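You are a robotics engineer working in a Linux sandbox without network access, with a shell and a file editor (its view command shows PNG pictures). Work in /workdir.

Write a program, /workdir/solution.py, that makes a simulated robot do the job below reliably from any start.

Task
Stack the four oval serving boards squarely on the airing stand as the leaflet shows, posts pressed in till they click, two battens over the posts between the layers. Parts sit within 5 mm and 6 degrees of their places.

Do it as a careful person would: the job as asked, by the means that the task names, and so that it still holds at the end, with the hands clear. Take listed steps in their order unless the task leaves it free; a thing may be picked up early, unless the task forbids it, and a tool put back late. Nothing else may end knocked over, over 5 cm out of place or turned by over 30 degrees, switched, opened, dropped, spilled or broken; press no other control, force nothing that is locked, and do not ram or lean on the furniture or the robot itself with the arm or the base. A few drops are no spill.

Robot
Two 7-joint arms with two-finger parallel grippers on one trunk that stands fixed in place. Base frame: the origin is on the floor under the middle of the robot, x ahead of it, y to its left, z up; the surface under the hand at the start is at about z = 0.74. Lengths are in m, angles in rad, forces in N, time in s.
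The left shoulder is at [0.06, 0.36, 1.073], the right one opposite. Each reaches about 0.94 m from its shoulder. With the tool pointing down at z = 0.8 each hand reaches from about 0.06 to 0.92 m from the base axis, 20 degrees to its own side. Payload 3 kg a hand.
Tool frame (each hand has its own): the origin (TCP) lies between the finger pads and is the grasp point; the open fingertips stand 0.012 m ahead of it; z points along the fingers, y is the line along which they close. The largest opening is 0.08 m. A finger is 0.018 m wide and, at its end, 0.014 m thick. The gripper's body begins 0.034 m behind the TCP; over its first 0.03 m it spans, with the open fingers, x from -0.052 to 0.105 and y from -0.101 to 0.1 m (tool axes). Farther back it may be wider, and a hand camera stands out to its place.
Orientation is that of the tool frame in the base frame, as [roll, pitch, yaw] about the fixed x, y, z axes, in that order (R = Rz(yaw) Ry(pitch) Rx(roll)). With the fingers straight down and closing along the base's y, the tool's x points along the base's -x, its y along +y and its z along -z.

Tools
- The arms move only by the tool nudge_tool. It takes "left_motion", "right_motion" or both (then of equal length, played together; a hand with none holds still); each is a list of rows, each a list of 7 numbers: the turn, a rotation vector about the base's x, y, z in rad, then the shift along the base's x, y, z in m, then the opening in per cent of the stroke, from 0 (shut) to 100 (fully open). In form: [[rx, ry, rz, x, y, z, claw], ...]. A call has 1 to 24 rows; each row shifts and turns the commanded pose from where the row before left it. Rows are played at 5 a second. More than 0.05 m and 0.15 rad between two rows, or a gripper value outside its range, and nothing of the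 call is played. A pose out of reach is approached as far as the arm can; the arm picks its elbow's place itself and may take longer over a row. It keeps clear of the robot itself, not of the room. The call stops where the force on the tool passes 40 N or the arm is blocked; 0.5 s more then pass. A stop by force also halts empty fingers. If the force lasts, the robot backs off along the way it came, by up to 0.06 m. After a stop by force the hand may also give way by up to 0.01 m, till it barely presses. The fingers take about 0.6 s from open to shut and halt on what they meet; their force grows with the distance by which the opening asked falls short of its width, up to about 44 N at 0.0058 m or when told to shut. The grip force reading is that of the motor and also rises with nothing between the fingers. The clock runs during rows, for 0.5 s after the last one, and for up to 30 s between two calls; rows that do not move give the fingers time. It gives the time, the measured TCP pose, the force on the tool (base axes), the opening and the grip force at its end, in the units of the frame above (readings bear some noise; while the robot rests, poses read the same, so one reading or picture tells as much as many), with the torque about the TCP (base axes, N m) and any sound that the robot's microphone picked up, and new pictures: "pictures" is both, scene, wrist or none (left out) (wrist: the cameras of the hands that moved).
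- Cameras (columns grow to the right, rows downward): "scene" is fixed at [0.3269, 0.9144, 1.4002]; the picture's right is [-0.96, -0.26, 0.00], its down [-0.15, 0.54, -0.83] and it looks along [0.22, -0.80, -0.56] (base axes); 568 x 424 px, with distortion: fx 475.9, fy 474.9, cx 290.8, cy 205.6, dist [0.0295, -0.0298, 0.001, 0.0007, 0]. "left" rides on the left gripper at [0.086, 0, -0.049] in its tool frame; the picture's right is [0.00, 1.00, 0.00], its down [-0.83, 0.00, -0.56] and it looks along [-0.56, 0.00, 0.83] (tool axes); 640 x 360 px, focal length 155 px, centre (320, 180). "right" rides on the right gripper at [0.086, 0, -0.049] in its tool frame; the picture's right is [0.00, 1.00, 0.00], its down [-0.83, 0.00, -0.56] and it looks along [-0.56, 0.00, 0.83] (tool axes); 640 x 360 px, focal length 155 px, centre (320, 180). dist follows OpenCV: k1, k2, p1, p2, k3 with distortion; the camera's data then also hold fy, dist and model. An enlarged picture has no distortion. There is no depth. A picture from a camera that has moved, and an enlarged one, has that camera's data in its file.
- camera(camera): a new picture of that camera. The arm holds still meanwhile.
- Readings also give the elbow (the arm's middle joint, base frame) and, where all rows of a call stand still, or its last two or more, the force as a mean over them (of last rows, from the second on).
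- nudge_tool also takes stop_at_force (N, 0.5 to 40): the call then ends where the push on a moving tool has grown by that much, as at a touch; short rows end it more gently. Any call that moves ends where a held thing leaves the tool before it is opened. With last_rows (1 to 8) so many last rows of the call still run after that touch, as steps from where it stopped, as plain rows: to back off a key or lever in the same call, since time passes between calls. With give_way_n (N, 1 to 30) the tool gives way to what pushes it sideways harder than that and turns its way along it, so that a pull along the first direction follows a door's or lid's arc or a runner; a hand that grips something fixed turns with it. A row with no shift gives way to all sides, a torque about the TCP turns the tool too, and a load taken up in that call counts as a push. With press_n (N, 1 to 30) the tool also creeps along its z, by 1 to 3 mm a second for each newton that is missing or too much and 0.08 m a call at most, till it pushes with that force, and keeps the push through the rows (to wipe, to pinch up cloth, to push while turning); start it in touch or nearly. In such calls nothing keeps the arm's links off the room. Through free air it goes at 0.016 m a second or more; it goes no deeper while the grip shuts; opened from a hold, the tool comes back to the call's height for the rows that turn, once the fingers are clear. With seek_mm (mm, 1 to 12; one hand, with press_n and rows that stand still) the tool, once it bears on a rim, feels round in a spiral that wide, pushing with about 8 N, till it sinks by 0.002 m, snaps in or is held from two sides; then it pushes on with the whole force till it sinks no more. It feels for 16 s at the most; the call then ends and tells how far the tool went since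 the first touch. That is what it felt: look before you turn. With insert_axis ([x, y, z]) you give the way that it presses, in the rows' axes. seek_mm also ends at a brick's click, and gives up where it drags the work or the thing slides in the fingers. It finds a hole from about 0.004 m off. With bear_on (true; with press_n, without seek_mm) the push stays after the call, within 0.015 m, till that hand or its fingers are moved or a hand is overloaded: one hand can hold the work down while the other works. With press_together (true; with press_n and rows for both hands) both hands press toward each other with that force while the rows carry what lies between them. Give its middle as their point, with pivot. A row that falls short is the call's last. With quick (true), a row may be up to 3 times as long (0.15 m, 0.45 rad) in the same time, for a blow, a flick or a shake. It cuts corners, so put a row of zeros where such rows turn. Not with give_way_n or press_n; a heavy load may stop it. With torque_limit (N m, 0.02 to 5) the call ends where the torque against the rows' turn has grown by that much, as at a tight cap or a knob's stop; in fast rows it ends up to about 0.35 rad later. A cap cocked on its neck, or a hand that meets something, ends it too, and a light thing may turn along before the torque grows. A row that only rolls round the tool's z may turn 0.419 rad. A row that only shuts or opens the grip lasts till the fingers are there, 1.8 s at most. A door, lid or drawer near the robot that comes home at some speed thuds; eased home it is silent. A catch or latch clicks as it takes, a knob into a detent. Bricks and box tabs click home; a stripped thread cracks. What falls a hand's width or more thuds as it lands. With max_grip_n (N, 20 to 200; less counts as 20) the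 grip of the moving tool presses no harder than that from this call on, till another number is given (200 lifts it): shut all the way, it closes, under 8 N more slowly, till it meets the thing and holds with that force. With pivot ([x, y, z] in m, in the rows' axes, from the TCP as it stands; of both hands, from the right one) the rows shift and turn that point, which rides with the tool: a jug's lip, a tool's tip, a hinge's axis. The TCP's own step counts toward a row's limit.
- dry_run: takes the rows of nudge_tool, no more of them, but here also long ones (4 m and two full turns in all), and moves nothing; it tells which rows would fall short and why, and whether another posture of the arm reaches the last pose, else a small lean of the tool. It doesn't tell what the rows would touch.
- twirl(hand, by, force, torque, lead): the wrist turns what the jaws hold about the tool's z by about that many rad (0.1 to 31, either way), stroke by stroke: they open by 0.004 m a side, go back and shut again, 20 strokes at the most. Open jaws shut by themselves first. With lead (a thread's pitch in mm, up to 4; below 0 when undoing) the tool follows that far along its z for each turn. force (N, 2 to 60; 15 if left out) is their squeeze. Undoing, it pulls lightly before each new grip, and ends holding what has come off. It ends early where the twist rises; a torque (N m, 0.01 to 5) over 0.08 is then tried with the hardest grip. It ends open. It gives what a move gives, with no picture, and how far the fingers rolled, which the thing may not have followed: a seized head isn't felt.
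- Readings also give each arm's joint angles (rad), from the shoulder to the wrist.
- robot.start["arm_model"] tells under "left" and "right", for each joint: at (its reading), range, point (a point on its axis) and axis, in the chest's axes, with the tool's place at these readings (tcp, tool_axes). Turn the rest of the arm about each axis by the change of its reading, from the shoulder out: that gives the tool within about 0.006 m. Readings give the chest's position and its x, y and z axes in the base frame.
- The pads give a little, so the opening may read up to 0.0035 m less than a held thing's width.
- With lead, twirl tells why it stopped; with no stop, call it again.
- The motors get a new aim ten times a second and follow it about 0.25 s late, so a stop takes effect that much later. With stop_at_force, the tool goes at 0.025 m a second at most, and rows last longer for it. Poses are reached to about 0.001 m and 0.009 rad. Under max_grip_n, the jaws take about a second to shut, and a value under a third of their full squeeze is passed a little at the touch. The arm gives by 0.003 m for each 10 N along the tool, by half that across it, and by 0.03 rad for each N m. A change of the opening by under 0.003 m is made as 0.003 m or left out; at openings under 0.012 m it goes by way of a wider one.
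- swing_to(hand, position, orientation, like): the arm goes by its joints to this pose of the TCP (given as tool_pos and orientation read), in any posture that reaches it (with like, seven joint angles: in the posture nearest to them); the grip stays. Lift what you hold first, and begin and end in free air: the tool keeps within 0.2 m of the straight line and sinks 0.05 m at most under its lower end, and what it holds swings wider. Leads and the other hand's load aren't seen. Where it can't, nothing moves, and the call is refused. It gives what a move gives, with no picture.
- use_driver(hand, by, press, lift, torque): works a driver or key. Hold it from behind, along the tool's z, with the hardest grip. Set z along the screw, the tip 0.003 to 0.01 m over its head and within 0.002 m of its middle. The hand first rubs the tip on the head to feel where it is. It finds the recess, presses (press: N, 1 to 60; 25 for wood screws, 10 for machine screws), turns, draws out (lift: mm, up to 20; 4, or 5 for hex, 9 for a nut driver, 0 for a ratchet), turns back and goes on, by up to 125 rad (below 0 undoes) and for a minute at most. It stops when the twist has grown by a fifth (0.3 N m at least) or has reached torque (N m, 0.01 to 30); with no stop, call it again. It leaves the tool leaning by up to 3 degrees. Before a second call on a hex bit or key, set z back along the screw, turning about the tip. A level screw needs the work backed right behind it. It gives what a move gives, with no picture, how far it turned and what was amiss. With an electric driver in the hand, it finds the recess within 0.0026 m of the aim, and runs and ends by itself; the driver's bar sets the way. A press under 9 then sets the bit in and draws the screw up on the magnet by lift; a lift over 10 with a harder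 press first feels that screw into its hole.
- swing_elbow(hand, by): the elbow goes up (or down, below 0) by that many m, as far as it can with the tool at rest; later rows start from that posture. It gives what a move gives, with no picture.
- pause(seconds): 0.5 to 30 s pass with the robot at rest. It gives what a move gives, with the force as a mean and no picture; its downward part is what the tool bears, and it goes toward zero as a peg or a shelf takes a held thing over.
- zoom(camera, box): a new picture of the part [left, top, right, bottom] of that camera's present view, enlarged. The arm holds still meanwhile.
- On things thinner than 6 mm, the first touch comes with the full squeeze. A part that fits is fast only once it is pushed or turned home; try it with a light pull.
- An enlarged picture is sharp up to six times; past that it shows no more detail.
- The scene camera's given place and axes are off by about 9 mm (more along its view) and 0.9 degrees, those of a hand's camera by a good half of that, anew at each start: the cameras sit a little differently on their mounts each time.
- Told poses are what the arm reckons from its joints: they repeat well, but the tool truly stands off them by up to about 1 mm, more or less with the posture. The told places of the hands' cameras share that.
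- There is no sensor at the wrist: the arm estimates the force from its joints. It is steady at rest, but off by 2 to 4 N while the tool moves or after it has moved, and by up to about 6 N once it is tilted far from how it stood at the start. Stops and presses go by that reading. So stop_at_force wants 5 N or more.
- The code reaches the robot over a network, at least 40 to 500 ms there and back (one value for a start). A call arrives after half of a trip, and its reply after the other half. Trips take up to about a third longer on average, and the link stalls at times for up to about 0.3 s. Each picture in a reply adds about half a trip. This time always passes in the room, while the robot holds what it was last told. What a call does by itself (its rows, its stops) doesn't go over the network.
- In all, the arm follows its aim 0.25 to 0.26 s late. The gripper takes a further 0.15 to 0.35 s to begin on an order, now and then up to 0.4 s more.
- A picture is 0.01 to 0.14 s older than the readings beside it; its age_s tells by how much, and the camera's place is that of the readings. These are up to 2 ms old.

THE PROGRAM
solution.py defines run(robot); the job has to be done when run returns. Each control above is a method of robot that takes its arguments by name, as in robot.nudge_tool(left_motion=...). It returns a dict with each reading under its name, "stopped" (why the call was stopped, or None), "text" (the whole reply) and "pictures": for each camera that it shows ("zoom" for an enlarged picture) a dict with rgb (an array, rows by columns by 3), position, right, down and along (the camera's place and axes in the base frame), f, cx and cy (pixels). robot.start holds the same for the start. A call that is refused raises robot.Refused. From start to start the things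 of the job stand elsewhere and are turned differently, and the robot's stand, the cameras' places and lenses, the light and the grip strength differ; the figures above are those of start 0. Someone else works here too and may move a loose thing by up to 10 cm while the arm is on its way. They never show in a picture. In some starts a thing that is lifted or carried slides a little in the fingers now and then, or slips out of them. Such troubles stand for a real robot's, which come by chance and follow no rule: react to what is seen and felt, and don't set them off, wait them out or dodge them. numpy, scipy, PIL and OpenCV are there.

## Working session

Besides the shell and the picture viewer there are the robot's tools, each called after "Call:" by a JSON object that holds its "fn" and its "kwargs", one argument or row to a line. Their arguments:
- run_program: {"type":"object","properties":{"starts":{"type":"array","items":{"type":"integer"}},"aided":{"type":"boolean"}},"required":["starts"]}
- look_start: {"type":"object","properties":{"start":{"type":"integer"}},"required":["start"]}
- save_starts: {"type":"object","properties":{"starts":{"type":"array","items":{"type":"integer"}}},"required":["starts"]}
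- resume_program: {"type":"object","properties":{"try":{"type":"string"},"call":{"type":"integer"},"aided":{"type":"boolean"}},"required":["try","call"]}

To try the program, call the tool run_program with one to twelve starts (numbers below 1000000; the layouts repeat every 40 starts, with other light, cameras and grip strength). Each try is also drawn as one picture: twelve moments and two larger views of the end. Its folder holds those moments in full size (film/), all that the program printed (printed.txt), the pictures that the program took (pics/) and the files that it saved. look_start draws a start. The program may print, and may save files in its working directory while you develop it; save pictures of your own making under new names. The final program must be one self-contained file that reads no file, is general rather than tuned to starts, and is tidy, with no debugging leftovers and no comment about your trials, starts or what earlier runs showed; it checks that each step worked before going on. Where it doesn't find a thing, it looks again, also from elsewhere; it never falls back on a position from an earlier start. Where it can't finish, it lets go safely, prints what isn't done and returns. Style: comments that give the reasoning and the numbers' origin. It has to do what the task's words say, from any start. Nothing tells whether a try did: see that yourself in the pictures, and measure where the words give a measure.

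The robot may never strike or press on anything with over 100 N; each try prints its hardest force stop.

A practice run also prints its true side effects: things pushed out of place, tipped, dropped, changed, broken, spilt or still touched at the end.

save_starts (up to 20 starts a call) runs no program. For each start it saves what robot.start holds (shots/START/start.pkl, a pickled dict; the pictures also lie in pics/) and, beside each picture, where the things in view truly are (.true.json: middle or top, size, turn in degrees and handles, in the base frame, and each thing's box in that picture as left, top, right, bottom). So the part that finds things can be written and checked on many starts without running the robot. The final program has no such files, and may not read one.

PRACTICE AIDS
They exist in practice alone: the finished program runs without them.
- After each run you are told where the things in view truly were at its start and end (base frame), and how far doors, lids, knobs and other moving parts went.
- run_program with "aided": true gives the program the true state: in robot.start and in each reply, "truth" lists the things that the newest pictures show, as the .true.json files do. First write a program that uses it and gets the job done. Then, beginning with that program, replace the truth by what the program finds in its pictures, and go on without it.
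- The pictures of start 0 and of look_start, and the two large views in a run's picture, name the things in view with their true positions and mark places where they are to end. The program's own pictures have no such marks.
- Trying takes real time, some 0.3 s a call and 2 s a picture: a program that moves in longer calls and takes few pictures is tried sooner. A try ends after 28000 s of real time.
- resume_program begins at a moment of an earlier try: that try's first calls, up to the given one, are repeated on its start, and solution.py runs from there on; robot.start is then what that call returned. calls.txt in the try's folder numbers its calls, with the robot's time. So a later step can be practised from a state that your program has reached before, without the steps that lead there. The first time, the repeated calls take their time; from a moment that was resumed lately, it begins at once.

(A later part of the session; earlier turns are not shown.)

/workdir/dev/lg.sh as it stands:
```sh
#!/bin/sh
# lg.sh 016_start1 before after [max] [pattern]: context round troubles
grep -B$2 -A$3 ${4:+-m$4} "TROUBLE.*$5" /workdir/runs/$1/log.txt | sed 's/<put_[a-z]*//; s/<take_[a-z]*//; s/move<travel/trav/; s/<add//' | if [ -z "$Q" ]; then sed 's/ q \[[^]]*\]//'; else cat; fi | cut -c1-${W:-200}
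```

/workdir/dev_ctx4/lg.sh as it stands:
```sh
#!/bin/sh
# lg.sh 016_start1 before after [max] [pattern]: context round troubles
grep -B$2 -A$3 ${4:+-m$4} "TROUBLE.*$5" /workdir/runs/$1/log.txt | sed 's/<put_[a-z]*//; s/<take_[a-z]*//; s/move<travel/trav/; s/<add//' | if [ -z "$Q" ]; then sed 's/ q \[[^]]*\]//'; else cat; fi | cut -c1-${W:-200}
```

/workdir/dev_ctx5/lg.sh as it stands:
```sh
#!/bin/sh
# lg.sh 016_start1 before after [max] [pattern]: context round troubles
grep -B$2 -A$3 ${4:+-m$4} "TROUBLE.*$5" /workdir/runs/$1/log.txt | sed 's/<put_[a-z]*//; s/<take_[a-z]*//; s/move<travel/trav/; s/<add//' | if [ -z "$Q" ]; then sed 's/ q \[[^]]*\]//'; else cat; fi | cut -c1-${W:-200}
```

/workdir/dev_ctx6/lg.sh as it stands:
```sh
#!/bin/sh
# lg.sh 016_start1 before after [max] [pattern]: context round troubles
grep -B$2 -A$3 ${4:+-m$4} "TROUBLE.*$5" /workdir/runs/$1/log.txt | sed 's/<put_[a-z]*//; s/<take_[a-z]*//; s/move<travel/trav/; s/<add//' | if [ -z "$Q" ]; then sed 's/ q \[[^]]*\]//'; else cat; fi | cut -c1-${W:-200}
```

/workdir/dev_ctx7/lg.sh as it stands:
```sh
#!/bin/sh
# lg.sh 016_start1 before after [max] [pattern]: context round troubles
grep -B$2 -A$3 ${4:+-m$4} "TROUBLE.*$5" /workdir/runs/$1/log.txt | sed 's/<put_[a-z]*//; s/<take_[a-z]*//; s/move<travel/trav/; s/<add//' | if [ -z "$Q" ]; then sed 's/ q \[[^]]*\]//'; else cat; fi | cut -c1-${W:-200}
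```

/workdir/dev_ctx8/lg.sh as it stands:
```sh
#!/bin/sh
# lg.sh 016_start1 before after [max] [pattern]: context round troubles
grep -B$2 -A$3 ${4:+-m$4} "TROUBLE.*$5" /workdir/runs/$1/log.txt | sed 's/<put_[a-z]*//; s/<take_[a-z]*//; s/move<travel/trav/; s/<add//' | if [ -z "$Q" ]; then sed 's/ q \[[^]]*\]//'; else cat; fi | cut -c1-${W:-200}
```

```bash
cd /workdir; for s in 58 28; do echo == $s; W=260 sh dev/lg.sh 032_start$s 4 3; done
```

```text
== 58
368.9 l 8 move<lift_batten p [0.457, -0.072, 0.8264] F [-0.2, -0.7, -3.4] op 0.0256 
   LOOK 46 left see_batten zoom 1.0
   FIT 61 [46] see_held<see_batten share 1.00 d [ 0.1 -0.7 -1.5] [-0.   0.8  0.2] at [ 0.4563 -0.0721  0.8249] -94.3
371.1 l 21 trav p [0.4565, -0.0717, 0.9427] F [1.7, -1.4, -0.5] op 0.0 ['stopped in row 3 (left hand): the held thing left the tool; the commanded pose is now the measured one']
TROUBLE the left arm was stopped on its way trav
372.3 l 2 grip<recover p [0.4564, -0.0719, 0.9428] F [1.1, -1.8, -0.6] op 0.0 
375.1 l 5 feel<recover 15 p [0.4566, -0.0717, 0.9907] F [-0.8, -1.5, -0.7] op 0.0 
376.5 l 3 park<recover p [0.4562, -0.0719, 1.0906] F [1.3, -2.0, -0.3] op 0.0 
== 28
121.7 l 12 feel<feel_down<close_on 7 p [0.8437, 0.2635, 0.8872] F [0.6, -0.6, -1.1] op 0.0288 
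123.1 l 2 grip<close_on<lift_post p [0.8437, 0.2637, 0.887] F [0.3, -0.6, -0.9] op 0.0138 
124.4 l 3 move<lift_post p [0.8436, 0.2637, 0.9138] F [-0.7, -0.2, -0.5] op 0.0138 
125.8 l 13 move<carry_post p [0.827, 0.2605, 0.9578] F [1.0, -0.8, -1.0] op 0.0 ['stopped in row 3 (left hand): the held thing left the tool; the commanded pose is now the measured one']
TROUBLE the left arm was stopped on its way move<carry_post
126.8 l 2 grip<recover p [0.827, 0.2605, 0.9577] F [-0.3, -1.3, -2.7] op 0.0 
128.7 l 4 feel<recover 15 p [0.8267, 0.2604, 0.9903] F [0.6, 0.5, -2.1] op 0.0 
129.8 l 3 park<recover p [0.8266, 0.2608, 1.0903] F [1.0, -1.1, -1.1] op 0.0 
--
293.8 l 1 feel 7 p [0.6745, 0.1112, 0.8347] F [-0.4, -2.3, -2.4] op 0.018 ['stopped in row 1 (left hand): touch']
295.9 l 6 put_board p [0.6741, 0.1121, 0.8339] F [0.2, -1.2, -1.8] op 0.0801 
298.8 l 11 feel 10 p [0.6705, 0.0709, 0.8353] F [0.9, 0.8, 2.6] op 0.0798 
300.2 l 4 move p [0.6688, 0.0485, 0.8454] F [0.0, -1.0, -0.7] op 0.0798 ['left hand out of reach, approached as far as the arm can: row 4 (row 4: the arm is stretched; short by 0.009 m and 0.0 rad)']
TROUBLE the left arm was stopped on its way move
306.5 l 15 feel<recover 15 p [0.6685, 0.0481, 0.99] F [0.5, -1.0, -0.2] op 0.0798 
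307.7 l 3 park<recover p [0.6652, 0.0508, 1.0895] F [1.0, 0.1, -1.1] op 0.0798 
311.5 l SWING park<recover p [0.3794, 0.5404, 1.1199] miss 0.7 op 0.0798 
--
662.7 r 12 feel<feel_down<close_on 7 p [0.7323, -0.121, 0.7582] F [-1.8, -0.4, 1.1] op 0.0399 
664.1 r 2 grip<close_on<lift_batten p [0.7322, -0.121, 0.7581] F [0.0, -0.8, 1.4] op 0.0255 
666.3 r 8 move<lift_batten<lay_out_batten p [0.7316, -0.1213, 0.8245] F [0.0, 0.2, -1.3] op 0.0255 
668.3 r 24 trav p [0.7315, -0.121, 1.0253] F [0.6, 1.7, -0.8] op 0.0 ['heard: thud', 'stopped in row 7 (right hand): the held thing left the tool; the commanded pose is now the measured one']
TROUBLE the right arm was stopped on its way trav
669.3 r 2 grip<recover p [0.7316, -0.1209, 1.0251] F [0.7, 1.4, -1.2] op 0.0 
670.3 r 2 park<recover p [0.7323, -0.1219, 1.0901] F [-1.0, -0.1, 1.0] op 0.0 
673.5 r SWING park<recover p [0.3796, -0.5402, 1.1203] miss 0.5 op 0.0 
```

```bash
cd /workdir; for s in 58 53 1 28; do echo == $s; grep "refit<put_post" runs/032_start$s/log.txt | grep FIT | cut -c1-170; done
```

```text
== 58
   FIT 21 [14] fit<refit<put_post share 0.75 d [0.6 1.1 0. ] [ 0.   0.  -0.1] at [0.641  0.0921 0.74  ] -67.3
   FIT 22 [14] fit<refit<put_post share 0.52 d [0.  0.1 0. ] [0. 0. 0.] at [0.641  0.0921 0.74  ] -67.2
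   FIT 25 [18] fit<refit<put_post share 0.71 d [-0.9 -0.3  0. ] [0.  0.  0.1] at [0.6404 0.0929 0.74  ] -67.1
   FIT 26 [18] fit<refit<put_post share 0.56 d [-0.1  0.3  0. ] [ 0.  0. -0.] at [0.6407 0.0931 0.74  ] -67.2
   FIT 30 [24] fit<refit<put_post share 0.83 d [ 1.7 -1.2  0. ] [ 0.   0.  -0.2] at [0.6403 0.091  0.74  ] -67.4
   FIT 31 [24] fit<refit<put_post share 0.69 d [0.1 0.2 0. ] [ 0.   0.  -0.1] at [0.6405 0.091  0.74  ] -67.5
   FIT 34 [28] fit<refit<put_post share 1.00 d [-0.9 -1.5  0. ] [0.  0.  0.4] at [0.6388 0.0912 0.74  ] -67.1
   FIT 35 [28] fit<refit<put_post share 0.99 d [-0.  0.  0.] [0. 0. 0.] at [0.6388 0.0912 0.74  ] -67.1
== 53
   FIT 21 [14] fit<refit<put_post share 0.89 d [1.4 2.2 0. ] [0.  0.  0.1] at [0.6575 0.0512 0.74  ] -87.4
   FIT 22 [14] fit<refit<put_post share 0.75 d [0. 0. 0.] [0. 0. 0.] at [0.6576 0.0512 0.74  ] -87.4
   FIT 25 [18] fit<refit<put_post share 0.84 d [-2.3 -1.9  0. ] [ 0.  0. -0.] at [0.6556 0.0534 0.74  ] -87.4
   FIT 26 [18] fit<refit<put_post share 0.55 d [-0.  0.  0.] [ 0.  0. -0.] at [0.6556 0.0534 0.74  ] -87.5
   FIT 29 [22] fit<refit<put_post share 0.99 d [-1.3 -4.4  0. ] [ 0.   0.  -0.7] at [0.6511 0.0546 0.74  ] -88.2
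   FIT 30 [22] fit<refit<put_post share 0.93 d [-0.  0.  0.] [ 0.   0.  -0.1] at [0.6511 0.0546 0.74  ] -88.3
   FIT 35 [30] fit<refit<put_post share 0.89 d [-0.4 -1.4  0. ] [ 0.   0.  -0.2] at [0.6498 0.0549 0.74  ] -88.5
   FIT 36 [30] fit<refit<put_post share 0.67 d [-0.1  0.1  0. ] [ 0.  0. -0.] at [0.6498 0.055  0.74  ] -88.5
== 1
   FIT 21 [14] fit<refit<put_post share 0.93 d [ 0.6 -0.9  0. ] [0.  0.  0.1] at [0.6188 0.0262 0.74  ] -13.1
   FIT 22 [14] fit<refit<put_post share 0.58 d [ 0.1 -0.1  0. ] [ 0.  0. -0.] at [0.6188 0.0261 0.74  ] -13.2
   FIT 26 [20] fit<refit<put_post share 0.97 d [-1.4  1.9  0. ] [ 0.   0.  -0.5] at [0.6178 0.0283 0.74  ] -13.7
   FIT 27 [20] fit<refit<put_post share 0.58 d [0.  0.1 0. ] [ 0.   0.  -0.1] at [0.6179 0.0284 0.74  ] -13.8
   FIT 43 [29] fit<refit<put_post share 0.89 d [ 1.6 -1.3  0. ] [0.  0.  0.2] at [0.6191 0.0267 0.74  ] -13.6
   FIT 44 [29] fit<refit<put_post share 0.57 d [-0.1 -0.1  0. ] [ 0.  0. -0.] at [0.619  0.0267 0.74  ] -13.6
   FIT 47 [33] fit<refit<put_post share 0.88 d [-1.   1.5  0. ] [ 0.  0. -0.] at [0.6185 0.0284 0.74  ] -13.7
   FIT 48 [33] fit<refit<put_post share 0.79 d [-0.2 -0.1  0. ] [0.  0.  0.1] at [0.6182 0.0284 0.74  ] -13.5
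== 28
   FIT 21 [14] fit<refit<put_post share 0.96 d [ 1.6 -1.8  0. ] [ 0.   0.  -0.2] at [0.6331 0.1475 0.74  ] 17.6
   FIT 22 [14] fit<refit<put_post share 0.78 d [ 0.1 -0.2  0. ] [0. 0. 0.] at [0.6333 0.1474 0.74  ] 17.7
   FIT 25 [18] fit<refit<put_post share 1.00 d [-2.2  1.3  0. ] [0.  0.  0.7] at [0.6308 0.1479 0.74  ] 18.4
   FIT 26 [18] fit<refit<put_post share 0.96 d [-0. -0.  0.] [0.  0.  0.1] at [0.6307 0.1479 0.74  ] 18.4
   FIT 42 [27] fit<refit<put_post share 0.89 d [ 0.8 -3.1  0. ] [0. 0. 0.] at [0.6324 0.1452 0.74  ] 18.5
   FIT 43 [27] fit<refit<put_post share 0.63 d [ 0. -0.  0.] [0. 0. 0.] at [0.6325 0.1452 0.74  ] 18.5
   FIT 46 [31] fit<refit<put_post share 0.96 d [-1.6  1.9  0. ] [0.  0.  0.3] at [0.6304 0.1465 0.74  ] 18.8
   FIT 47 [31] fit<refit<put_post share 0.62 d [-0.1 -0.1  0. ] [0. 0. 0.] at [0.6304 0.1464 0.74  ] 18.8
```

```bash
cd /workdir; ls runs/032_start28 | grep -v '^v[0-9]'
```

```text
calls.txt
film
film.png
fits.pkl
log.txt
pics
printed.txt
solution.py
```

Call:
{"fn": "run_program", "kwargs": {
  "starts": [59,60,61,62,64,65,66,67,68,70,72,73]
}}

```text
start 59: the program ran to its end; ended at 1175 s after 525 calls; force stops 0; side effects: none; picture: runs/033_start59/film.png
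truly, at the start (base frame, m): airing stand middle [0.613, 0.131, 0.761], turned -96.0 degrees; oval serving board middle [0.698, 0.438, 0.832], turned -93.0 degrees; spacer batten middle [0.47, -0.124, 0.75], turned -12.0 degrees; spacer batten middle [0.554, -0.155, 0.75], turned -179.0 degrees; oval serving board middle [0.756, 0.435, 0.832], turned -93.0 degrees; spacer batten middle [0.621, -0.137, 0.75], turned 177.0 degrees; spacer batten middle [0.68, -0.114, 0.75], turned -173.0 degrees; oval serving board middle [0.814, 0.432, 0.832], turned -93.0 degrees; spacer batten middle [0.742, -0.185, 0.75], turned -177.0 degrees; spacer batten middle [0.796, -0.2, 0.75], turned -179.0 degrees; oval serving board middle [0.871, 0.429, 0.832], turned -93.0 degrees; corner post middle [0.777, 0.14, 0.826], turned 88.0 degrees; corner post middle [0.776, 0.09, 0.826], turned 88.0 degrees; corner post middle [0.774, 0.04, 0.826], turned 88.0 degrees; corner post middle [0.772, -0.01, 0.826], turned 88.0 degrees; glass tube middle [0.595, -0.405, 0.818], turned 90.0 degrees
truly, at the end (base frame, m): airing stand middle [0.613, 0.131, 0.761], turned -96.0 degrees; oval serving board middle [0.612, 0.131, 0.791], turned 83.0 degrees; spacer batten middle [0.622, 0.216, 0.81], turned 84.0 degrees; spacer batten middle [0.605, 0.046, 0.81], turned 84.0 degrees; oval serving board middle [0.614, 0.131, 0.829], turned 83.0 degrees; spacer batten middle [0.623, 0.216, 0.848], turned -96.0 degrees; spacer batten middle [0.605, 0.047, 0.848], turned 84.0 degrees; oval serving board middle [0.613, 0.131, 0.867], turned 83.0 degrees; spacer batten middle [0.621, 0.216, 0.886], turned 84.0 degrees; spacer batten middle [0.605, 0.047, 0.886], turned -96.0 degrees; oval serving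 board middle [0.612, 0.13, 0.905], turned 84.0 degrees; corner post middle [0.535, 0.224, 0.847], turned 89.0 degrees; corner post middle [0.518, 0.055, 0.847], turned 72.0 degrees; corner post middle [0.708, 0.206, 0.847], turned 104.0 degrees; corner post middle [0.69, 0.037, 0.847], turned 90.0 degrees; glass tube middle [0.595, -0.405, 0.818], turned 90.0 degrees
batten 4: a batten is no longer where it was
board 3: a board is no longer where it was

start 60: the program ran to its end; ended at 1012 s after 462 calls; force stops 0; side effects: none; picture: runs/033_start60/film.png
truly, at the start (base frame, m): airing stand middle [0.591, 0.19, 0.761], turned -98.0 degrees; oval serving board middle [0.682, 0.509, 0.832], turned -87.0 degrees; spacer batten middle [0.421, -0.042, 0.75], turned -5.0 degrees; spacer batten middle [0.554, -0.129, 0.75], turned 179.0 degrees; oval serving board middle [0.74, 0.511, 0.832], turned -87.0 degrees; spacer batten middle [0.629, -0.081, 0.75], turned 178.0 degrees; spacer batten middle [0.679, -0.119, 0.75], turned 178.0 degrees; oval serving board middle [0.798, 0.514, 0.832], turned -87.0 degrees; spacer batten middle [0.731, -0.058, 0.75], turned -178.0 degrees; spacer batten middle [0.783, -0.109, 0.75], turned -177.0 degrees; oval serving board middle [0.855, 0.517, 0.832], turned -87.0 degrees; corner post middle [0.772, 0.239, 0.826], turned 87.0 degrees; corner post middle [0.769, 0.189, 0.826], turned 87.0 degrees; corner post middle [0.767, 0.139, 0.826], turned 87.0 degrees; corner post middle [0.764, 0.089, 0.826], turned 87.0 degrees; glass tube middle [0.595, -0.355, 0.818], turned 90.0 degrees
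truly, at the end (base frame, m): airing stand middle [0.591, 0.189, 0.761], turned -97.0 degrees; oval serving board middle [0.59, 0.19, 0.791], turned 80.0 degrees; spacer batten middle [0.602, 0.273, 0.81], turned -97.0 degrees; spacer batten middle [0.582, 0.105, 0.81], turned 82.0 degrees; oval serving board middle [0.591, 0.189, 0.829], turned 83.0 degrees; spacer batten middle [0.602, 0.274, 0.848], turned 83.0 degrees; spacer batten middle [0.58, 0.105, 0.848], turned 82.0 degrees; oval serving board middle [0.59, 0.188, 0.867], turned 83.0 degrees; spacer batten middle [0.602, 0.273, 0.886], turned 82.0 degrees; spacer batten middle [0.58, 0.105, 0.886], turned -98.0 degrees; oval serving board middle [0.592, 0.188, 0.905], turned 83.0 degrees; corner post middle [0.516, 0.284, 0.847], turned 96.0 degrees; corner post middle [0.495, 0.116, 0.847], turned 77.0 degrees; corner post middle [0.688, 0.262, 0.847], turned 96.0 degrees; corner post middle [0.666, 0.094, 0.847], turned 81.0 degrees; tube rail middle [0.529, -0.62, 0.747], turned -89.0 degrees

start 61: the program ran to its end; ended at 918 s after 456 calls; force stops 0; side effects: none; picture: runs/033_start61/film.png
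truly, at the start (base frame, m): airing stand middle [0.567, 0.11, 0.761], turned -87.0 degrees; oval serving board middle [0.49, 0.53, 0.832], turned -109.0 degrees; spacer batten middle [0.496, -0.184, 0.75], turned -179.0 degrees; spacer batten middle [0.565, -0.204, 0.75], turned -179.0 degrees; oval serving board middle [0.545, 0.511, 0.832], turned -109.0 degrees; spacer batten middle [0.609, -0.174, 0.75], turned 180.0 degrees; spacer batten middle [0.68, -0.214, 0.75], turned -175.0 degrees; oval serving board middle [0.6, 0.493, 0.832], turned -109.0 degrees; spacer batten middle [0.751, -0.145, 0.75], turned -178.0 degrees; spacer batten middle [0.796, -0.17, 0.75], turned -180.0 degrees; oval serving board middle [0.655, 0.474, 0.832], turned -109.0 degrees; corner post middle [0.773, 0.269, 0.826], turned 77.0 degrees; corner post middle [0.762, 0.221, 0.826], turned 77.0 degrees; corner post middle [0.751, 0.172, 0.826], turned 77.0 degrees; corner post middle [0.74, 0.123, 0.826], turned 77.0 degrees; post holder middle [0.756, 0.196, 0.751], turned -103.0 degrees
truly, at the end (base frame, m): airing stand middle [0.567, 0.11, 0.761], turned -87.0 degrees; oval serving board middle [0.568, 0.108, 0.791], turned 92.0 degrees; spacer batten middle [0.564, 0.194, 0.81], turned 93.0 degrees; spacer batten middle [0.571, 0.025, 0.81], turned 93.0 degrees; oval serving board middle [0.567, 0.108, 0.829], turned 93.0 degrees; spacer batten middle [0.564, 0.196, 0.848], turned 93.0 degrees; spacer batten middle [0.572, 0.025, 0.848], turned 93.0 degrees; oval serving board middle [0.569, 0.11, 0.867], turned 92.0 degrees; spacer batten middle [0.562, 0.195, 0.886], turned -87.0 degrees; spacer batten middle [0.571, 0.025, 0.886], turned 93.0 degrees; oval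 serving board middle [0.567, 0.109, 0.905], turned 91.0 degrees; corner post middle [0.476, 0.19, 0.847], turned 71.0 degrees; corner post middle [0.485, 0.02, 0.847], turned 54.0 degrees; corner post middle [0.649, 0.199, 0.847], turned 78.0 degrees; corner post middle [0.658, 0.029, 0.847], turned 64.0 degrees; glass tube middle [0.595, -0.405, 0.818], turned 90.0 degrees

start 62: the program ran to its end; ended at 948 s after 455 calls; force stops 0; side effects: none; picture: runs/033_start62/film.png
truly, at the start (base frame, m): airing stand middle [0.564, 0.123, 0.761], turned -88.0 degrees; oval serving board middle [0.502, 0.526, 0.832], turned -99.0 degrees; spacer batten middle [0.407, -0.143, 0.75], turned 153.0 degrees; spacer batten middle [0.524, -0.185, 0.75], turned 176.0 degrees; oval serving board middle [0.559, 0.517, 0.832], turned -99.0 degrees; spacer batten middle [0.583, -0.139, 0.75], turned 3.0 degrees; spacer batten middle [0.651, -0.2, 0.75], turned 177.0 degrees; oval serving board middle [0.616, 0.507, 0.832], turned -99.0 degrees; spacer batten middle [0.715, -0.179, 0.75], turned 176.0 degrees; spacer batten middle [0.798, -0.165, 0.75], turned 177.0 degrees; oval serving board middle [0.674, 0.498, 0.832], turned -99.0 degrees; corner post middle [0.78, 0.256, 0.826], turned 92.0 degrees; corner post middle [0.781, 0.206, 0.826], turned 92.0 degrees; corner post middle [0.782, 0.156, 0.826], turned 92.0 degrees; corner post middle [0.784, 0.106, 0.826], turned 92.0 degrees; glass tube middle [0.595, -0.405, 0.818], turned 90.0 degrees
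truly, at the end (base frame, m): airing stand middle [0.564, 0.123, 0.761], turned -88.0 degrees; oval serving board middle [0.564, 0.121, 0.791], turned 92.0 degrees; spacer batten middle [0.561, 0.207, 0.81], turned 92.0 degrees; spacer batten middle [0.568, 0.039, 0.81], turned 92.0 degrees; oval serving board middle [0.564, 0.122, 0.829], turned 93.0 degrees; spacer batten middle [0.56, 0.208, 0.848], turned -88.0 degrees; spacer batten middle [0.568, 0.038, 0.848], turned 92.0 degrees; oval serving board middle [0.563, 0.123, 0.867], turned 92.0 degrees; spacer batten middle [0.56, 0.208, 0.886], turned 92.0 degrees; spacer batten middle [0.567, 0.039, 0.886], turned -88.0 degrees; oval serving board middle [0.563, 0.122, 0.905], turned 93.0 degrees; corner post middle [0.474, 0.204, 0.847], turned 84.0 degrees; corner post middle [0.481, 0.034, 0.847], turned 67.0 degrees; corner post middle [0.647, 0.211, 0.847], turned 91.0 degrees; corner post middle [0.654, 0.042, 0.847], turned 77.0 degrees; glass tube middle [0.595, -0.405, 0.818], turned 90.0 degrees

start 64: the program ran to its end; ended at 1245 s after 568 calls; force stops 1, the hardest at 40 N; side effects: none; picture: runs/033_start64/film.png
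truly, at the start (base frame, m): airing stand middle [0.592, 0.147, 0.761], turned 72.0 degrees; oval serving board middle [0.439, 0.447, 0.832], turned -63.0 degrees; spacer batten middle [0.501, -0.184, 0.75], turned 175.0 degrees; spacer batten middle [0.563, -0.152, 0.75], turned -179.0 degrees; oval serving board middle [0.491, 0.473, 0.832], turned -63.0 degrees; spacer batten middle [0.622, -0.195, 0.75], turned 171.0 degrees; spacer batten middle [0.685, -0.154, 0.75], turned 179.0 degrees; oval serving board middle [0.542, 0.5, 0.832], turned -63.0 degrees; spacer batten middle [0.739, -0.221, 0.75], turned 176.0 degrees; spacer batten middle [0.796, -0.14, 0.75], turned -180.0 degrees; oval serving board middle [0.594, 0.527, 0.832], turned -63.0 degrees; corner post middle [0.781, 0.208, 0.826], turned 87.0 degrees; corner post middle [0.778, 0.158, 0.826], turned 87.0 degrees; corner post middle [0.775, 0.108, 0.826], turned 87.0 degrees; corner post middle [0.772, 0.058, 0.826], turned 87.0 degrees; glass tube middle [0.595, -0.405, 0.818], turned 90.0 degrees
truly, at the end (base frame, m): airing stand middle [0.591, 0.147, 0.761], turned 72.0 degrees; oval serving board middle [0.592, 0.147, 0.791], turned 72.0 degrees; spacer batten middle [0.617, 0.229, 0.81], turned 72.0 degrees; spacer batten middle [0.566, 0.067, 0.81], turned 72.0 degrees; oval serving board middle [0.592, 0.146, 0.829], turned 73.0 degrees; spacer batten middle [0.617, 0.228, 0.848], turned 72.0 degrees; spacer batten middle [0.566, 0.067, 0.848], turned 72.0 degrees; oval serving board middle [0.59, 0.146, 0.867], turned 72.0 degrees; spacer batten middle [0.618, 0.228, 0.886], turned 72.0 degrees; spacer batten middle [0.565, 0.066, 0.886], turned 72.0 degrees; oval serving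 board middle [0.59, 0.148, 0.905], turned 72.0 degrees; corner post middle [0.535, 0.254, 0.847], turned 93.0 degrees; corner post middle [0.483, 0.093, 0.847], turned 73.0 degrees; corner post middle [0.7, 0.201, 0.847], turned 91.0 degrees; corner post middle [0.648, 0.04, 0.847], turned 87.0 degrees; board holder middle [0.518, 0.487, 0.777], turned -62.0 degrees
batten 2: a batten is no longer where it was

start 65: the program ran to its end; ended at 993 s after 498 calls; force stops 0; side effects: none; picture: runs/033_start65/film.png
truly, at the start (base frame, m): airing stand middle [0.572, 0.124, 0.761], turned -107.0 degrees; oval serving board middle [0.513, 0.436, 0.832], turned -68.0 degrees; spacer batten middle [0.482, -0.155, 0.75], turned -163.0 degrees; spacer batten middle [0.556, -0.171, 0.75], turned 179.0 degrees; oval serving board middle [0.567, 0.457, 0.832], turned -68.0 degrees; spacer batten middle [0.605, -0.189, 0.75], turned 180.0 degrees; spacer batten middle [0.688, -0.189, 0.75], turned -178.0 degrees; oval serving board middle [0.62, 0.479, 0.832], turned -68.0 degrees; spacer batten middle [0.744, -0.148, 0.75], turned 176.0 degrees; spacer batten middle [0.808, -0.196, 0.75], turned -180.0 degrees; oval serving board middle [0.674, 0.501, 0.832], turned -68.0 degrees; corner post middle [0.768, 0.198, 0.826], turned 97.0 degrees; corner post middle [0.774, 0.148, 0.826], turned 97.0 degrees; corner post middle [0.78, 0.098, 0.826], turned 97.0 degrees; corner post middle [0.787, 0.049, 0.826], turned 97.0 degrees; glass tube middle [0.595, -0.405, 0.818], turned 90.0 degrees
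truly, at the end (base frame, m): airing stand middle [0.572, 0.123, 0.761], turned -107.0 degrees; oval serving board middle [0.573, 0.122, 0.791], turned 72.0 degrees; spacer batten middle [0.598, 0.205, 0.81], turned -107.0 degrees; spacer batten middle [0.549, 0.042, 0.81], turned 73.0 degrees; oval serving board middle [0.572, 0.122, 0.829], turned 73.0 degrees; spacer batten middle [0.597, 0.205, 0.848], turned -107.0 degrees; spacer batten middle [0.547, 0.042, 0.848], turned 73.0 degrees; oval serving board middle [0.572, 0.122, 0.867], turned 73.0 degrees; spacer batten middle [0.597, 0.206, 0.886], turned -107.0 degrees; spacer batten middle [0.549, 0.041, 0.886], turned 73.0 degrees; oval serving board middle [0.573, 0.122, 0.905], turned 73.0 degrees; corner post middle [0.514, 0.229, 0.847], turned 95.0 degrees; corner post middle [0.465, 0.067, 0.847], turned 69.0 degrees; corner post middle [0.68, 0.18, 0.847], turned 94.0 degrees; corner post middle [0.631, 0.017, 0.847], turned 98.0 degrees; glass tube middle [0.595, -0.405, 0.818], turned 90.0 degrees
post 2: a post has slid in the fingers
batten 2: the right arm was stopped on its way

start 66: the program ran to its end; ended at 968 s after 448 calls; force stops 0; side effects: none; picture: runs/033_start66/film.png
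truly, at the start (base frame, m): airing stand middle [0.583, 0.124, 0.761], turned -95.0 degrees; oval serving board middle [0.507, 0.422, 0.832], turned -62.0 degrees; spacer batten middle [0.456, -0.191, 0.75], turned 178.0 degrees; spacer batten middle [0.529, -0.172, 0.75], turned -166.0 degrees; oval serving board middle [0.558, 0.449, 0.832], turned -62.0 degrees; spacer batten middle [0.639, -0.209, 0.75], turned 179.0 degrees; spacer batten middle [0.682, -0.17, 0.75], turned 180.0 degrees; oval serving board middle [0.609, 0.477, 0.832], turned -62.0 degrees; spacer batten middle [0.728, -0.182, 0.75], turned -178.0 degrees; spacer batten middle [0.78, -0.174, 0.75], turned 177.0 degrees; oval serving board middle [0.66, 0.504, 0.832], turned -62.0 degrees; corner post middle [0.761, 0.13, 0.826], turned 91.0 degrees; corner post middle [0.762, 0.08, 0.826], turned 91.0 degrees; corner post middle [0.763, 0.03, 0.826], turned 91.0 degrees; corner post middle [0.764, -0.02, 0.826], turned 91.0 degrees; glass tube middle [0.595, -0.405, 0.818], turned 90.0 degrees
truly, at the end (base frame, m): airing stand middle [0.583, 0.123, 0.761], turned -94.0 degrees; oval serving board middle [0.582, 0.122, 0.791], turned 85.0 degrees; spacer batten middle [0.59, 0.208, 0.81], turned -94.0 degrees; spacer batten middle [0.577, 0.038, 0.81], turned -95.0 degrees; oval serving board middle [0.584, 0.123, 0.829], turned 85.0 degrees; spacer batten middle [0.59, 0.207, 0.848], turned 86.0 degrees; spacer batten middle [0.576, 0.038, 0.848], turned 86.0 degrees; oval serving board middle [0.583, 0.122, 0.867], turned 85.0 degrees; spacer batten middle [0.59, 0.207, 0.886], turned 86.0 degrees; spacer batten middle [0.576, 0.038, 0.886], turned 86.0 degrees; oval serving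 board middle [0.582, 0.122, 0.905], turned 84.0 degrees; corner post middle [0.503, 0.215, 0.847], turned 86.0 degrees; corner post middle [0.49, 0.045, 0.847], turned 69.0 degrees; corner post middle [0.676, 0.201, 0.847], turned 107.0 degrees; corner post middle [0.663, 0.032, 0.847], turned 93.0 degrees; glass tube middle [0.595, -0.405, 0.818], turned 90.0 degrees
batten 3: the hand met something on the way down

start 67: the program ran to its end; ended at 915 s after 469 calls; force stops 0; side effects: none; picture: runs/033_start67/film.png
truly, at the start (base frame, m): airing stand middle [0.636, 0.153, 0.761], turned -88.0 degrees; oval serving board middle [0.606, 0.512, 0.832], turned -111.0 degrees; spacer batten middle [0.495, -0.121, 0.75], turned 3.0 degrees; spacer batten middle [0.583, -0.106, 0.75], turned 174.0 degrees; oval serving board middle [0.661, 0.492, 0.832], turned -111.0 degrees; spacer batten middle [0.657, -0.167, 0.75], turned -179.0 degrees; spacer batten middle [0.719, -0.187, 0.75], turned 172.0 degrees; oval serving board middle [0.715, 0.471, 0.832], turned -111.0 degrees; spacer batten middle [0.782, -0.136, 0.75], turned -176.0 degrees; spacer batten middle [0.839, -0.149, 0.75], turned -177.0 degrees; oval serving board middle [0.769, 0.451, 0.832], turned -111.0 degrees; corner post middle [0.802, 0.244, 0.826], turned 100.0 degrees; corner post middle [0.811, 0.194, 0.826], turned 100.0 degrees; corner post middle [0.819, 0.145, 0.826], turned 100.0 degrees; corner post middle [0.828, 0.096, 0.826], turned 100.0 degrees; glass tube middle [0.645, -0.405, 0.818], turned 90.0 degrees
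truly, at the end (base frame, m): airing stand middle [0.636, 0.153, 0.761], turned -88.0 degrees; oval serving board middle [0.635, 0.151, 0.791], turned 92.0 degrees; spacer batten middle [0.634, 0.237, 0.81], turned -88.0 degrees; spacer batten middle [0.639, 0.067, 0.81], turned -88.0 degrees; oval serving board middle [0.635, 0.152, 0.829], turned 91.0 degrees; spacer batten middle [0.633, 0.238, 0.848], turned 92.0 degrees; spacer batten middle [0.638, 0.068, 0.848], turned 91.0 degrees; oval serving board middle [0.636, 0.152, 0.867], turned 92.0 degrees; spacer batten middle [0.633, 0.238, 0.886], turned -88.0 degrees; spacer batten middle [0.639, 0.068, 0.886], turned 92.0 degrees; oval serving board middle [0.635, 0.151, 0.905], turned 93.0 degrees; corner post middle [0.547, 0.235, 0.847], turned 100.0 degrees; corner post middle [0.552, 0.065, 0.847], turned 82.0 degrees; corner post middle [0.72, 0.241, 0.847], turned 103.0 degrees; corner post middle [0.725, 0.071, 0.847], turned 90.0 degrees; brass knob middle [0.564, -0.435, 0.752], turned 90.0 degrees

start 68: the program ran to its end; ended at 942 s after 476 calls; force stops 0; side effects: none; picture: runs/033_start68/film.png
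truly, at the start (base frame, m): airing stand middle [0.631, 0.148, 0.761], turned -162.0 degrees; oval serving board middle [0.564, 0.587, 0.832], turned -108.0 degrees; spacer batten middle [0.435, -0.085, 0.75], turned 169.0 degrees; spacer batten middle [0.595, -0.139, 0.75], turned 173.0 degrees; oval serving board middle [0.619, 0.568, 0.832], turned -108.0 degrees; spacer batten middle [0.677, -0.109, 0.75], turned -179.0 degrees; spacer batten middle [0.732, -0.12, 0.75], turned 180.0 degrees; oval serving board middle [0.674, 0.55, 0.832], turned -108.0 degrees; spacer batten middle [0.796, -0.17, 0.75], turned 178.0 degrees; spacer batten middle [0.844, -0.102, 0.75], turned -178.0 degrees; oval serving board middle [0.729, 0.531, 0.832], turned -108.0 degrees; corner post middle [0.856, 0.363, 0.826], turned 83.0 degrees; corner post middle [0.85, 0.313, 0.826], turned 83.0 degrees; corner post middle [0.844, 0.263, 0.826], turned 83.0 degrees; corner post middle [0.838, 0.214, 0.826], turned 83.0 degrees; glass tube middle [0.645, -0.355, 0.818], turned 90.0 degrees
truly, at the end (base frame, m): airing stand middle [0.631, 0.148, 0.761], turned -162.0 degrees; oval serving board middle [0.63, 0.149, 0.791], turned -162.0 degrees; spacer batten middle [0.55, 0.123, 0.81], turned -162.0 degrees; spacer batten middle [0.551, 0.122, 0.886], turned -162.0 degrees; oval serving board middle [0.63, 0.147, 0.829], turned -161.0 degrees; spacer batten middle [0.713, 0.174, 0.81], turned -162.0 degrees; spacer batten middle [0.55, 0.123, 0.848], turned -162.0 degrees; oval serving board middle [0.631, 0.147, 0.867], turned -164.0 degrees; spacer batten middle [0.711, 0.174, 0.848], turned -162.0 degrees; spacer batten middle [0.712, 0.174, 0.886], turned 18.0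 degrees; oval serving board middle [0.631, 0.147, 0.905], turned -163.0 degrees; corner post middle [0.577, 0.04, 0.847], turned 68.0 degrees; corner post middle [0.738, 0.092, 0.847], turned 78.0 degrees; corner post middle [0.523, 0.204, 0.847], turned 82.0 degrees; corner post middle [0.685, 0.257, 0.847], turned 90.0 degrees; tube rail middle [0.579, -0.62, 0.747], turned -89.0 degrees

start 70: the program ran to its end; ended at 1027 s after 524 calls; force stops 0; side effects: none; picture: runs/033_start70/film.png
truly, at the start (base frame, m): airing stand middle [0.587, 0.055, 0.761], turned -93.0 degrees; oval serving board middle [0.486, 0.464, 0.832], turned -104.0 degrees; spacer batten middle [0.423, -0.232, 0.75], turned 145.0 degrees; spacer batten middle [0.571, -0.181, 0.75], turned -177.0 degrees; oval serving board middle [0.543, 0.45, 0.832], turned -104.0 degrees; spacer batten middle [0.628, -0.219, 0.75], turned -176.0 degrees; spacer batten middle [0.683, -0.235, 0.75], turned -180.0 degrees; oval serving board middle [0.599, 0.437, 0.832], turned -104.0 degrees; spacer batten middle [0.738, -0.228, 0.75], turned 174.0 degrees; spacer batten middle [0.796, -0.22, 0.75], turned -180.0 degrees; oval serving board middle [0.655, 0.423, 0.832], turned -104.0 degrees; corner post middle [0.765, 0.194, 0.826], turned 93.0 degrees; corner post middle [0.767, 0.144, 0.826], turned 93.0 degrees; corner post middle [0.77, 0.094, 0.826], turned 93.0 degrees; corner post middle [0.773, 0.045, 0.826], turned 93.0 degrees; glass tube middle [0.595, -0.455, 0.818], turned 90.0 degrees
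truly, at the end (base frame, m): airing stand middle [0.587, 0.055, 0.761], turned -92.0 degrees; oval serving board middle [0.586, 0.056, 0.791], turned 88.0 degrees; spacer batten middle [0.59, 0.14, 0.81], turned 88.0 degrees; spacer batten middle [0.584, -0.03, 0.886], turned 88.0 degrees; oval serving board middle [0.588, 0.055, 0.829], turned 87.0 degrees; spacer batten middle [0.583, -0.03, 0.81], turned 88.0 degrees; spacer batten middle [0.59, 0.14, 0.848], turned 88.0 degrees; oval serving board middle [0.588, 0.054, 0.867], turned 88.0 degrees; spacer batten middle [0.583, -0.029, 0.848], turned -92.0 degrees; spacer batten middle [0.589, 0.139, 0.886], turned -93.0 degrees; oval serving board middle [0.585, 0.054, 0.905], turned 87.0 degrees; corner post middle [0.504, 0.143, 0.847], turned 79.0 degrees; corner post middle [0.497, -0.027, 0.847], turned 63.0 degrees; corner post middle [0.677, 0.136, 0.847], turned 85.0 degrees; corner post middle [0.67, -0.034, 0.847], turned 91.0 degrees; glass tube middle [0.595, -0.455, 0.818], turned 90.0 degrees
batten 6: no batten was found

start 72: the program ran to its end; ended at 1096 s after 503 calls; force stops 0; side effects: none; picture: runs/033_start72/film.png
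truly, at the start (base frame, m): airing stand middle [0.63, 0.229, 0.761], turned -86.0 degrees; oval serving board middle [0.676, 0.558, 0.832], turned -99.0 degrees; spacer batten middle [0.488, -0.044, 0.75], turned 168.0 degrees; spacer batten middle [0.602, -0.131, 0.75], turned 14.0 degrees; oval serving board middle [0.733, 0.549, 0.832], turned -99.0 degrees; spacer batten middle [0.671, -0.05, 0.75], turned -180.0 degrees; spacer batten middle [0.734, -0.075, 0.75], turned 176.0 degrees; oval serving board middle [0.79, 0.539, 0.832], turned -99.0 degrees; spacer batten middle [0.791, -0.096, 0.75], turned -178.0 degrees; spacer batten middle [0.84, -0.092, 0.75], turned -3.0 degrees; oval serving board middle [0.847, 0.53, 0.832], turned -99.0 degrees; corner post middle [0.793, 0.282, 0.826], turned 89.0 degrees; corner post middle [0.793, 0.232, 0.826], turned 89.0 degrees; corner post middle [0.792, 0.182, 0.826], turned 89.0 degrees; corner post middle [0.792, 0.132, 0.826], turned 89.0 degrees; glass tube middle [0.645, -0.305, 0.818], turned 90.0 degrees
truly, at the end (base frame, m): airing stand middle [0.63, 0.228, 0.761], turned -86.0 degrees; oval serving board middle [0.631, 0.227, 0.791], turned 96.0 degrees; spacer batten middle [0.624, 0.312, 0.81], turned 94.0 degrees; spacer batten middle [0.637, 0.143, 0.81], turned 94.0 degrees; oval serving board middle [0.63, 0.227, 0.829], turned 94.0 degrees; spacer batten middle [0.625, 0.312, 0.848], turned 94.0 degrees; spacer batten middle [0.637, 0.144, 0.848], turned 95.0 degrees; oval serving board middle [0.63, 0.226, 0.867], turned 95.0 degrees; spacer batten middle [0.624, 0.313, 0.886], turned 95.0 degrees; spacer batten middle [0.638, 0.143, 0.886], turned -86.0 degrees; oval serving board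 middle [0.632, 0.229, 0.905], turned 96.0 degrees; corner post middle [0.538, 0.307, 0.847], turned 84.0 degrees; corner post middle [0.55, 0.137, 0.847], turned 81.0 degrees; corner post middle [0.71, 0.319, 0.847], turned 101.0 degrees; corner post middle [0.723, 0.15, 0.847], turned 88.0 degrees; tube rail middle [0.579, -0.57, 0.747], turned -89.0 degrees

start 73: the program ran to its end; ended at 992 s after 495 calls; force stops 1, the hardest at 40 N; side effects: none; picture: runs/033_start73/film.png
truly, at the start (base frame, m): airing stand middle [0.659, 0.2, 0.761], turned -100.0 degrees; oval serving board middle [0.592, 0.551, 0.832], turned -79.0 degrees; spacer batten middle [0.52, -0.097, 0.75], turned -178.0 degrees; spacer batten middle [0.577, -0.068, 0.75], turned 179.0 degrees; oval serving board middle [0.649, 0.563, 0.832], turned -79.0 degrees; spacer batten middle [0.639, -0.072, 0.75], turned 173.0 degrees; spacer batten middle [0.726, -0.058, 0.75], turned 172.0 degrees; oval serving board middle [0.706, 0.574, 0.832], turned -79.0 degrees; spacer batten middle [0.791, -0.066, 0.75], turned 179.0 degrees; spacer batten middle [0.846, -0.07, 0.75], turned -180.0 degrees; oval serving board middle [0.763, 0.586, 0.832], turned -79.0 degrees; corner post middle [0.831, 0.253, 0.826], turned 90.0 degrees; corner post middle [0.832, 0.203, 0.826], turned 90.0 degrees; corner post middle [0.832, 0.153, 0.826], turned 90.0 degrees; corner post middle [0.832, 0.103, 0.826], turned 90.0 degrees; glass tube middle [0.645, -0.305, 0.818], turned 90.0 degrees
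truly, at the end (base frame, m): airing stand middle [0.659, 0.199, 0.761], turned -99.0 degrees; oval serving board middle [0.658, 0.2, 0.791], turned 80.0 degrees; spacer batten middle [0.674, 0.283, 0.81], turned 81.0 degrees; spacer batten middle [0.646, 0.115, 0.81], turned 81.0 degrees; oval serving board middle [0.658, 0.198, 0.829], turned 80.0 degrees; spacer batten middle [0.673, 0.283, 0.848], turned 81.0 degrees; spacer batten middle [0.646, 0.116, 0.848], turned 81.0 degrees; oval serving board middle [0.658, 0.198, 0.867], turned 80.0 degrees; spacer batten middle [0.674, 0.283, 0.886], turned 81.0 degrees; spacer batten middle [0.645, 0.116, 0.886], turned -100.0 degrees; oval serving board middle [0.658, 0.198, 0.905], turned 80.0 degrees; corner post middle [0.588, 0.297, 0.847], turned 98.0 degrees; corner post middle [0.56, 0.13, 0.847], turned 81.0 degrees; corner post middle [0.759, 0.269, 0.847], turned 98.0 degrees; corner post middle [0.731, 0.102, 0.847], turned 83.0 degrees; tube rail middle [0.579, -0.57, 0.747], turned -89.0 degrees
```

```bash
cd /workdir
for s in 64 73; do echo == $s; grep -n -B3 -A3 -i "passed\|40 N\|too high\|limit" runs/033_start$s/log.txt | sed 's/ q \[[^]]*\]//' | cut -c1-330 | head -20; done
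```

```text
== 64
200-   FIT 45 [38] see_held<see_board<put_board share 0.88 d [1.1 1.1 0.7] [-0.  -0.1 -0.7] at [0.5535 0.184  1.1703] 68.7
201-256.7 l 8 move<put_board<add p [0.554, 0.1817, 1.0202] F [0.2, 0.2, -1.8] op 0.0179 
202-262.3 l 24 feel<put_board<add 7 p [0.5534, 0.1814, 0.9246] F [1.3, -0.1, -2.6] op 0.0179 
203:267.9 l 24 feel<put_board<add 7 p [0.5544, 0.1815, 0.8333] F [-1.9, -0.9, 0.7] op 0.0179 ['stops so far: 1, the hardest at 40 N', 'stopped in row 24 (left hand): the force on the tool passed its limit at 40 N (the readings are from after the stop); the commanded pose is now the measured one']
204:269.2 l 2 feel<put_board<add 7 p [0.5528, 0.1818, 0.8324] F [-0.8, 0.9, 0.0] op 0.0179 ['stops so far: 1, the hardest at 40 N', 'stopped in row 2 (left hand): touch']
205:271.4 l 6 put_board<add p [0.5545, 0.1818, 0.8329] F [0.6, -1.3, -0.7] op 0.08 ['stops so far: 1, the hardest at 40 N']
206:274.3 l 11 feel<put_board<add 10 p [0.5142, 0.1811, 0.8325] F [0.4, -0.4, 0.6] op 0.0798 ['stops so far: 1, the hardest at 40 N']
207:275.9 l 4 move<put_board<add p [0.4835, 0.1809, 0.8476] F [0.1, -0.7, 2.0] op 0.0798 ['stops so far: 1, the hardest at 40 N']
208:277.6 l 5 move<put_board<add p [0.4833, 0.1816, 1.0203] F [0.2, -1.0, 1.9] op 0.0798 ['stops so far: 1, the hardest at 40 N']
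209:278.5 l 1 move<put_board<add p [0.4817, 0.1822, 1.0202] F [-1.3, -0.3, 1.2] op 0.0798 ['stops so far: 1, the hardest at 40 N']
210:279.9 l 3 move<rise<put_board p [0.4814, 0.1819, 1.1205] F [-0.5, -1.1, -0.1] op 0.0798 ['stops so far: 1, the hardest at 40 N']
211:280.8 l 1 park<put_board<add p [0.4813, 0.182, 1.1201] F [-0.4, -1.1, -0.1] op 0.0798 ['stops so far: 1, the hardest at 40 N']
212:284.4 l SWING park<put_board<add p [0.3798, 0.5404, 1.1199] miss 0.5 op 0.0798 ['stops so far: 1, the hardest at 40 N']
213-STEP squaring board 1
214:288.3 l 12 move<travel<go_over p [0.634, 0.1974, 1.0156] F [0.6, 1.2, 0.5] op 0.0798 ['stops so far: 1, the hardest at 40 N']
215-   LOOK 39 left see_top_board<square_board zoom 1.3
216-   FIT 46 [39] fit<refit<see_top_board share 0.93 d [0.8 0.5 0. ] [0.  0.  0.4] at [0.5918 0.1479 0.74  ] -107.9
217-   FIT 47 [39] fit<refit<see_top_board share 0.76 d [-0. -0.  0.] [0. 0. 0.] at [0.5918 0.148  0.74  ] -107.9
218-   FIT 48 [39] see_top_board<square_board share 0.98 d [ 8.   3.1 -0.1] [ 0.  -0.  -0.8] at [0.5923 0.1394 0.7909] -108.7
219:294.6 l 24 move<travel<push p [0.5393, -0.0157, 0.9907] F [1.5, -1.1, 0.1] op 0.0 ['stops so far: 1, the hardest at 40 N']
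== 73
597-872.5 r 24 move<travel<put_down p [0.3794, 0.0044, 1.0624] F [-0.1, 0.2, 0.2] op 0.0256 
598-874.7 r 8 move<travel<put_down p [0.3791, 0.0045, 0.8352] F [-0.4, 0.2, 0.0] op 0.0256 
599-880.3 r 24 feel<put_down<lay_out_batten 7 p [0.3799, 0.0044, 0.788] F [-0.8, -0.4, 0.9] op 0.0256 
600:884.1 r 15 feel<put_down<lay_out_batten 7 p [0.3795, 0.0045, 0.76] F [-0.4, 0.3, -0.9] op 0.0256 ['stops so far: 1, the hardest at 40 N', 'stopped in row 15 (right hand): the force on the tool passed its limit at 40 N (the readings are from after the stop); the commanded pose is now the measured one']
601:885.4 r 2 feel<put_down<lay_out_batten 7 p [0.38, 0.0027, 0.7599] F [-1.4, -0.4, -0.1] op 0.0256 ['stops so far: 1, the hardest at 40 N', 'stopped in row 2 (right hand): touch']
602:887.2 r 2 grip<let_go<put_down p [0.3799, 0.0028, 0.7599] F [-1.4, -1.0, 0.9] op 0.0376 ['stops so far: 1, the hardest at 40 N']
603:889.0 r 6 move<rise<put_down p [0.3799, 0.0035, 0.9892] F [-0.5, -0.2, -0.7] op 0.0376 ['stops so far: 1, the hardest at 40 N']
604:893.3 r 18 move<travel<go_over p [0.4388, -0.0237, 1.0645] F [0.2, -0.8, 0.4] op 0.0376 ['stops so far: 1, the hardest at 40 N']
605-   LOOK 83 right look_for_battens<take_batten<add zoom 1.4
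606-   FIT 134 [83] fit_batten<find_battens<look_for_battens share 0.63 d [-0.2  0.4  0. ] [ 0.   0.  -0.4] at [0.3752 0.0011 0.75  ] -89.7
607:894.6 r 1 park<use<lift_batten p [0.4388, -0.0245, 1.0894] F [0.0, -2.4, 0.6] op 0.0376 ['stops so far: 1, the hardest at 40 N']
608:897.6 r SWING park<use<lift_batten p [0.3796, -0.5401, 1.1199] miss 0.4 op 0.0376 ['stops so far: 1, the hardest at 40 N']
609:901.8 l 17 move<travel<lift_batten p [0.3751, 0.0449, 0.82] F [-1.5, -0.7, 0.1] op 0.04 ['stops so far: 1, the hardest at 40 N']
610-   LOOK 84 left look_again<lift_batten<take_batten zoom 1.0
611-   FIT 135 [84] fit_batten<<genexpr><look_again share 1.00 d [ 0.6 -0.5  0. ] [0.  0.  0.1] at [0.3747 0.0005 0.75  ] -89.6
612-   FIT 136 [84] fit_batten<<genexpr><look_again share 0.51 d [0.5 2.3 0. ] [0. 0. 0.] at [0.3775 0.0007 0.75  ] -89.7
613:904.6 l 9 feel<feel_down<close_on 7 p [0.3745, 0.045, 0.7947] F [-0.4, -0.5, 0.1] op 0.04 ['stops so far: 1, the hardest at 40 N']
614:907.6 l 12 feel<feel_down<close_on 7 p [0.3743, 0.045, 0.76] F [-1.8, -1.8, -0.1] op 0.04 ['stops so far: 1, the hardest at 40 N']
615:909.5 l 2 grip<close_on<lift_batten p [0.3743, 0.045, 0.7599] F [-1.7, -1.9, 0.0] op 0.0256 ['stops so far: 1, the hardest at 40 N']
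616:911.7 l 8 move<lift_batten<take_batten p [0.3743, 0.0454, 0.8256] F [-0.7, -1.3, -2.8] op 0.0256 ['stops so far: 1, the hardest at 40 N']
```

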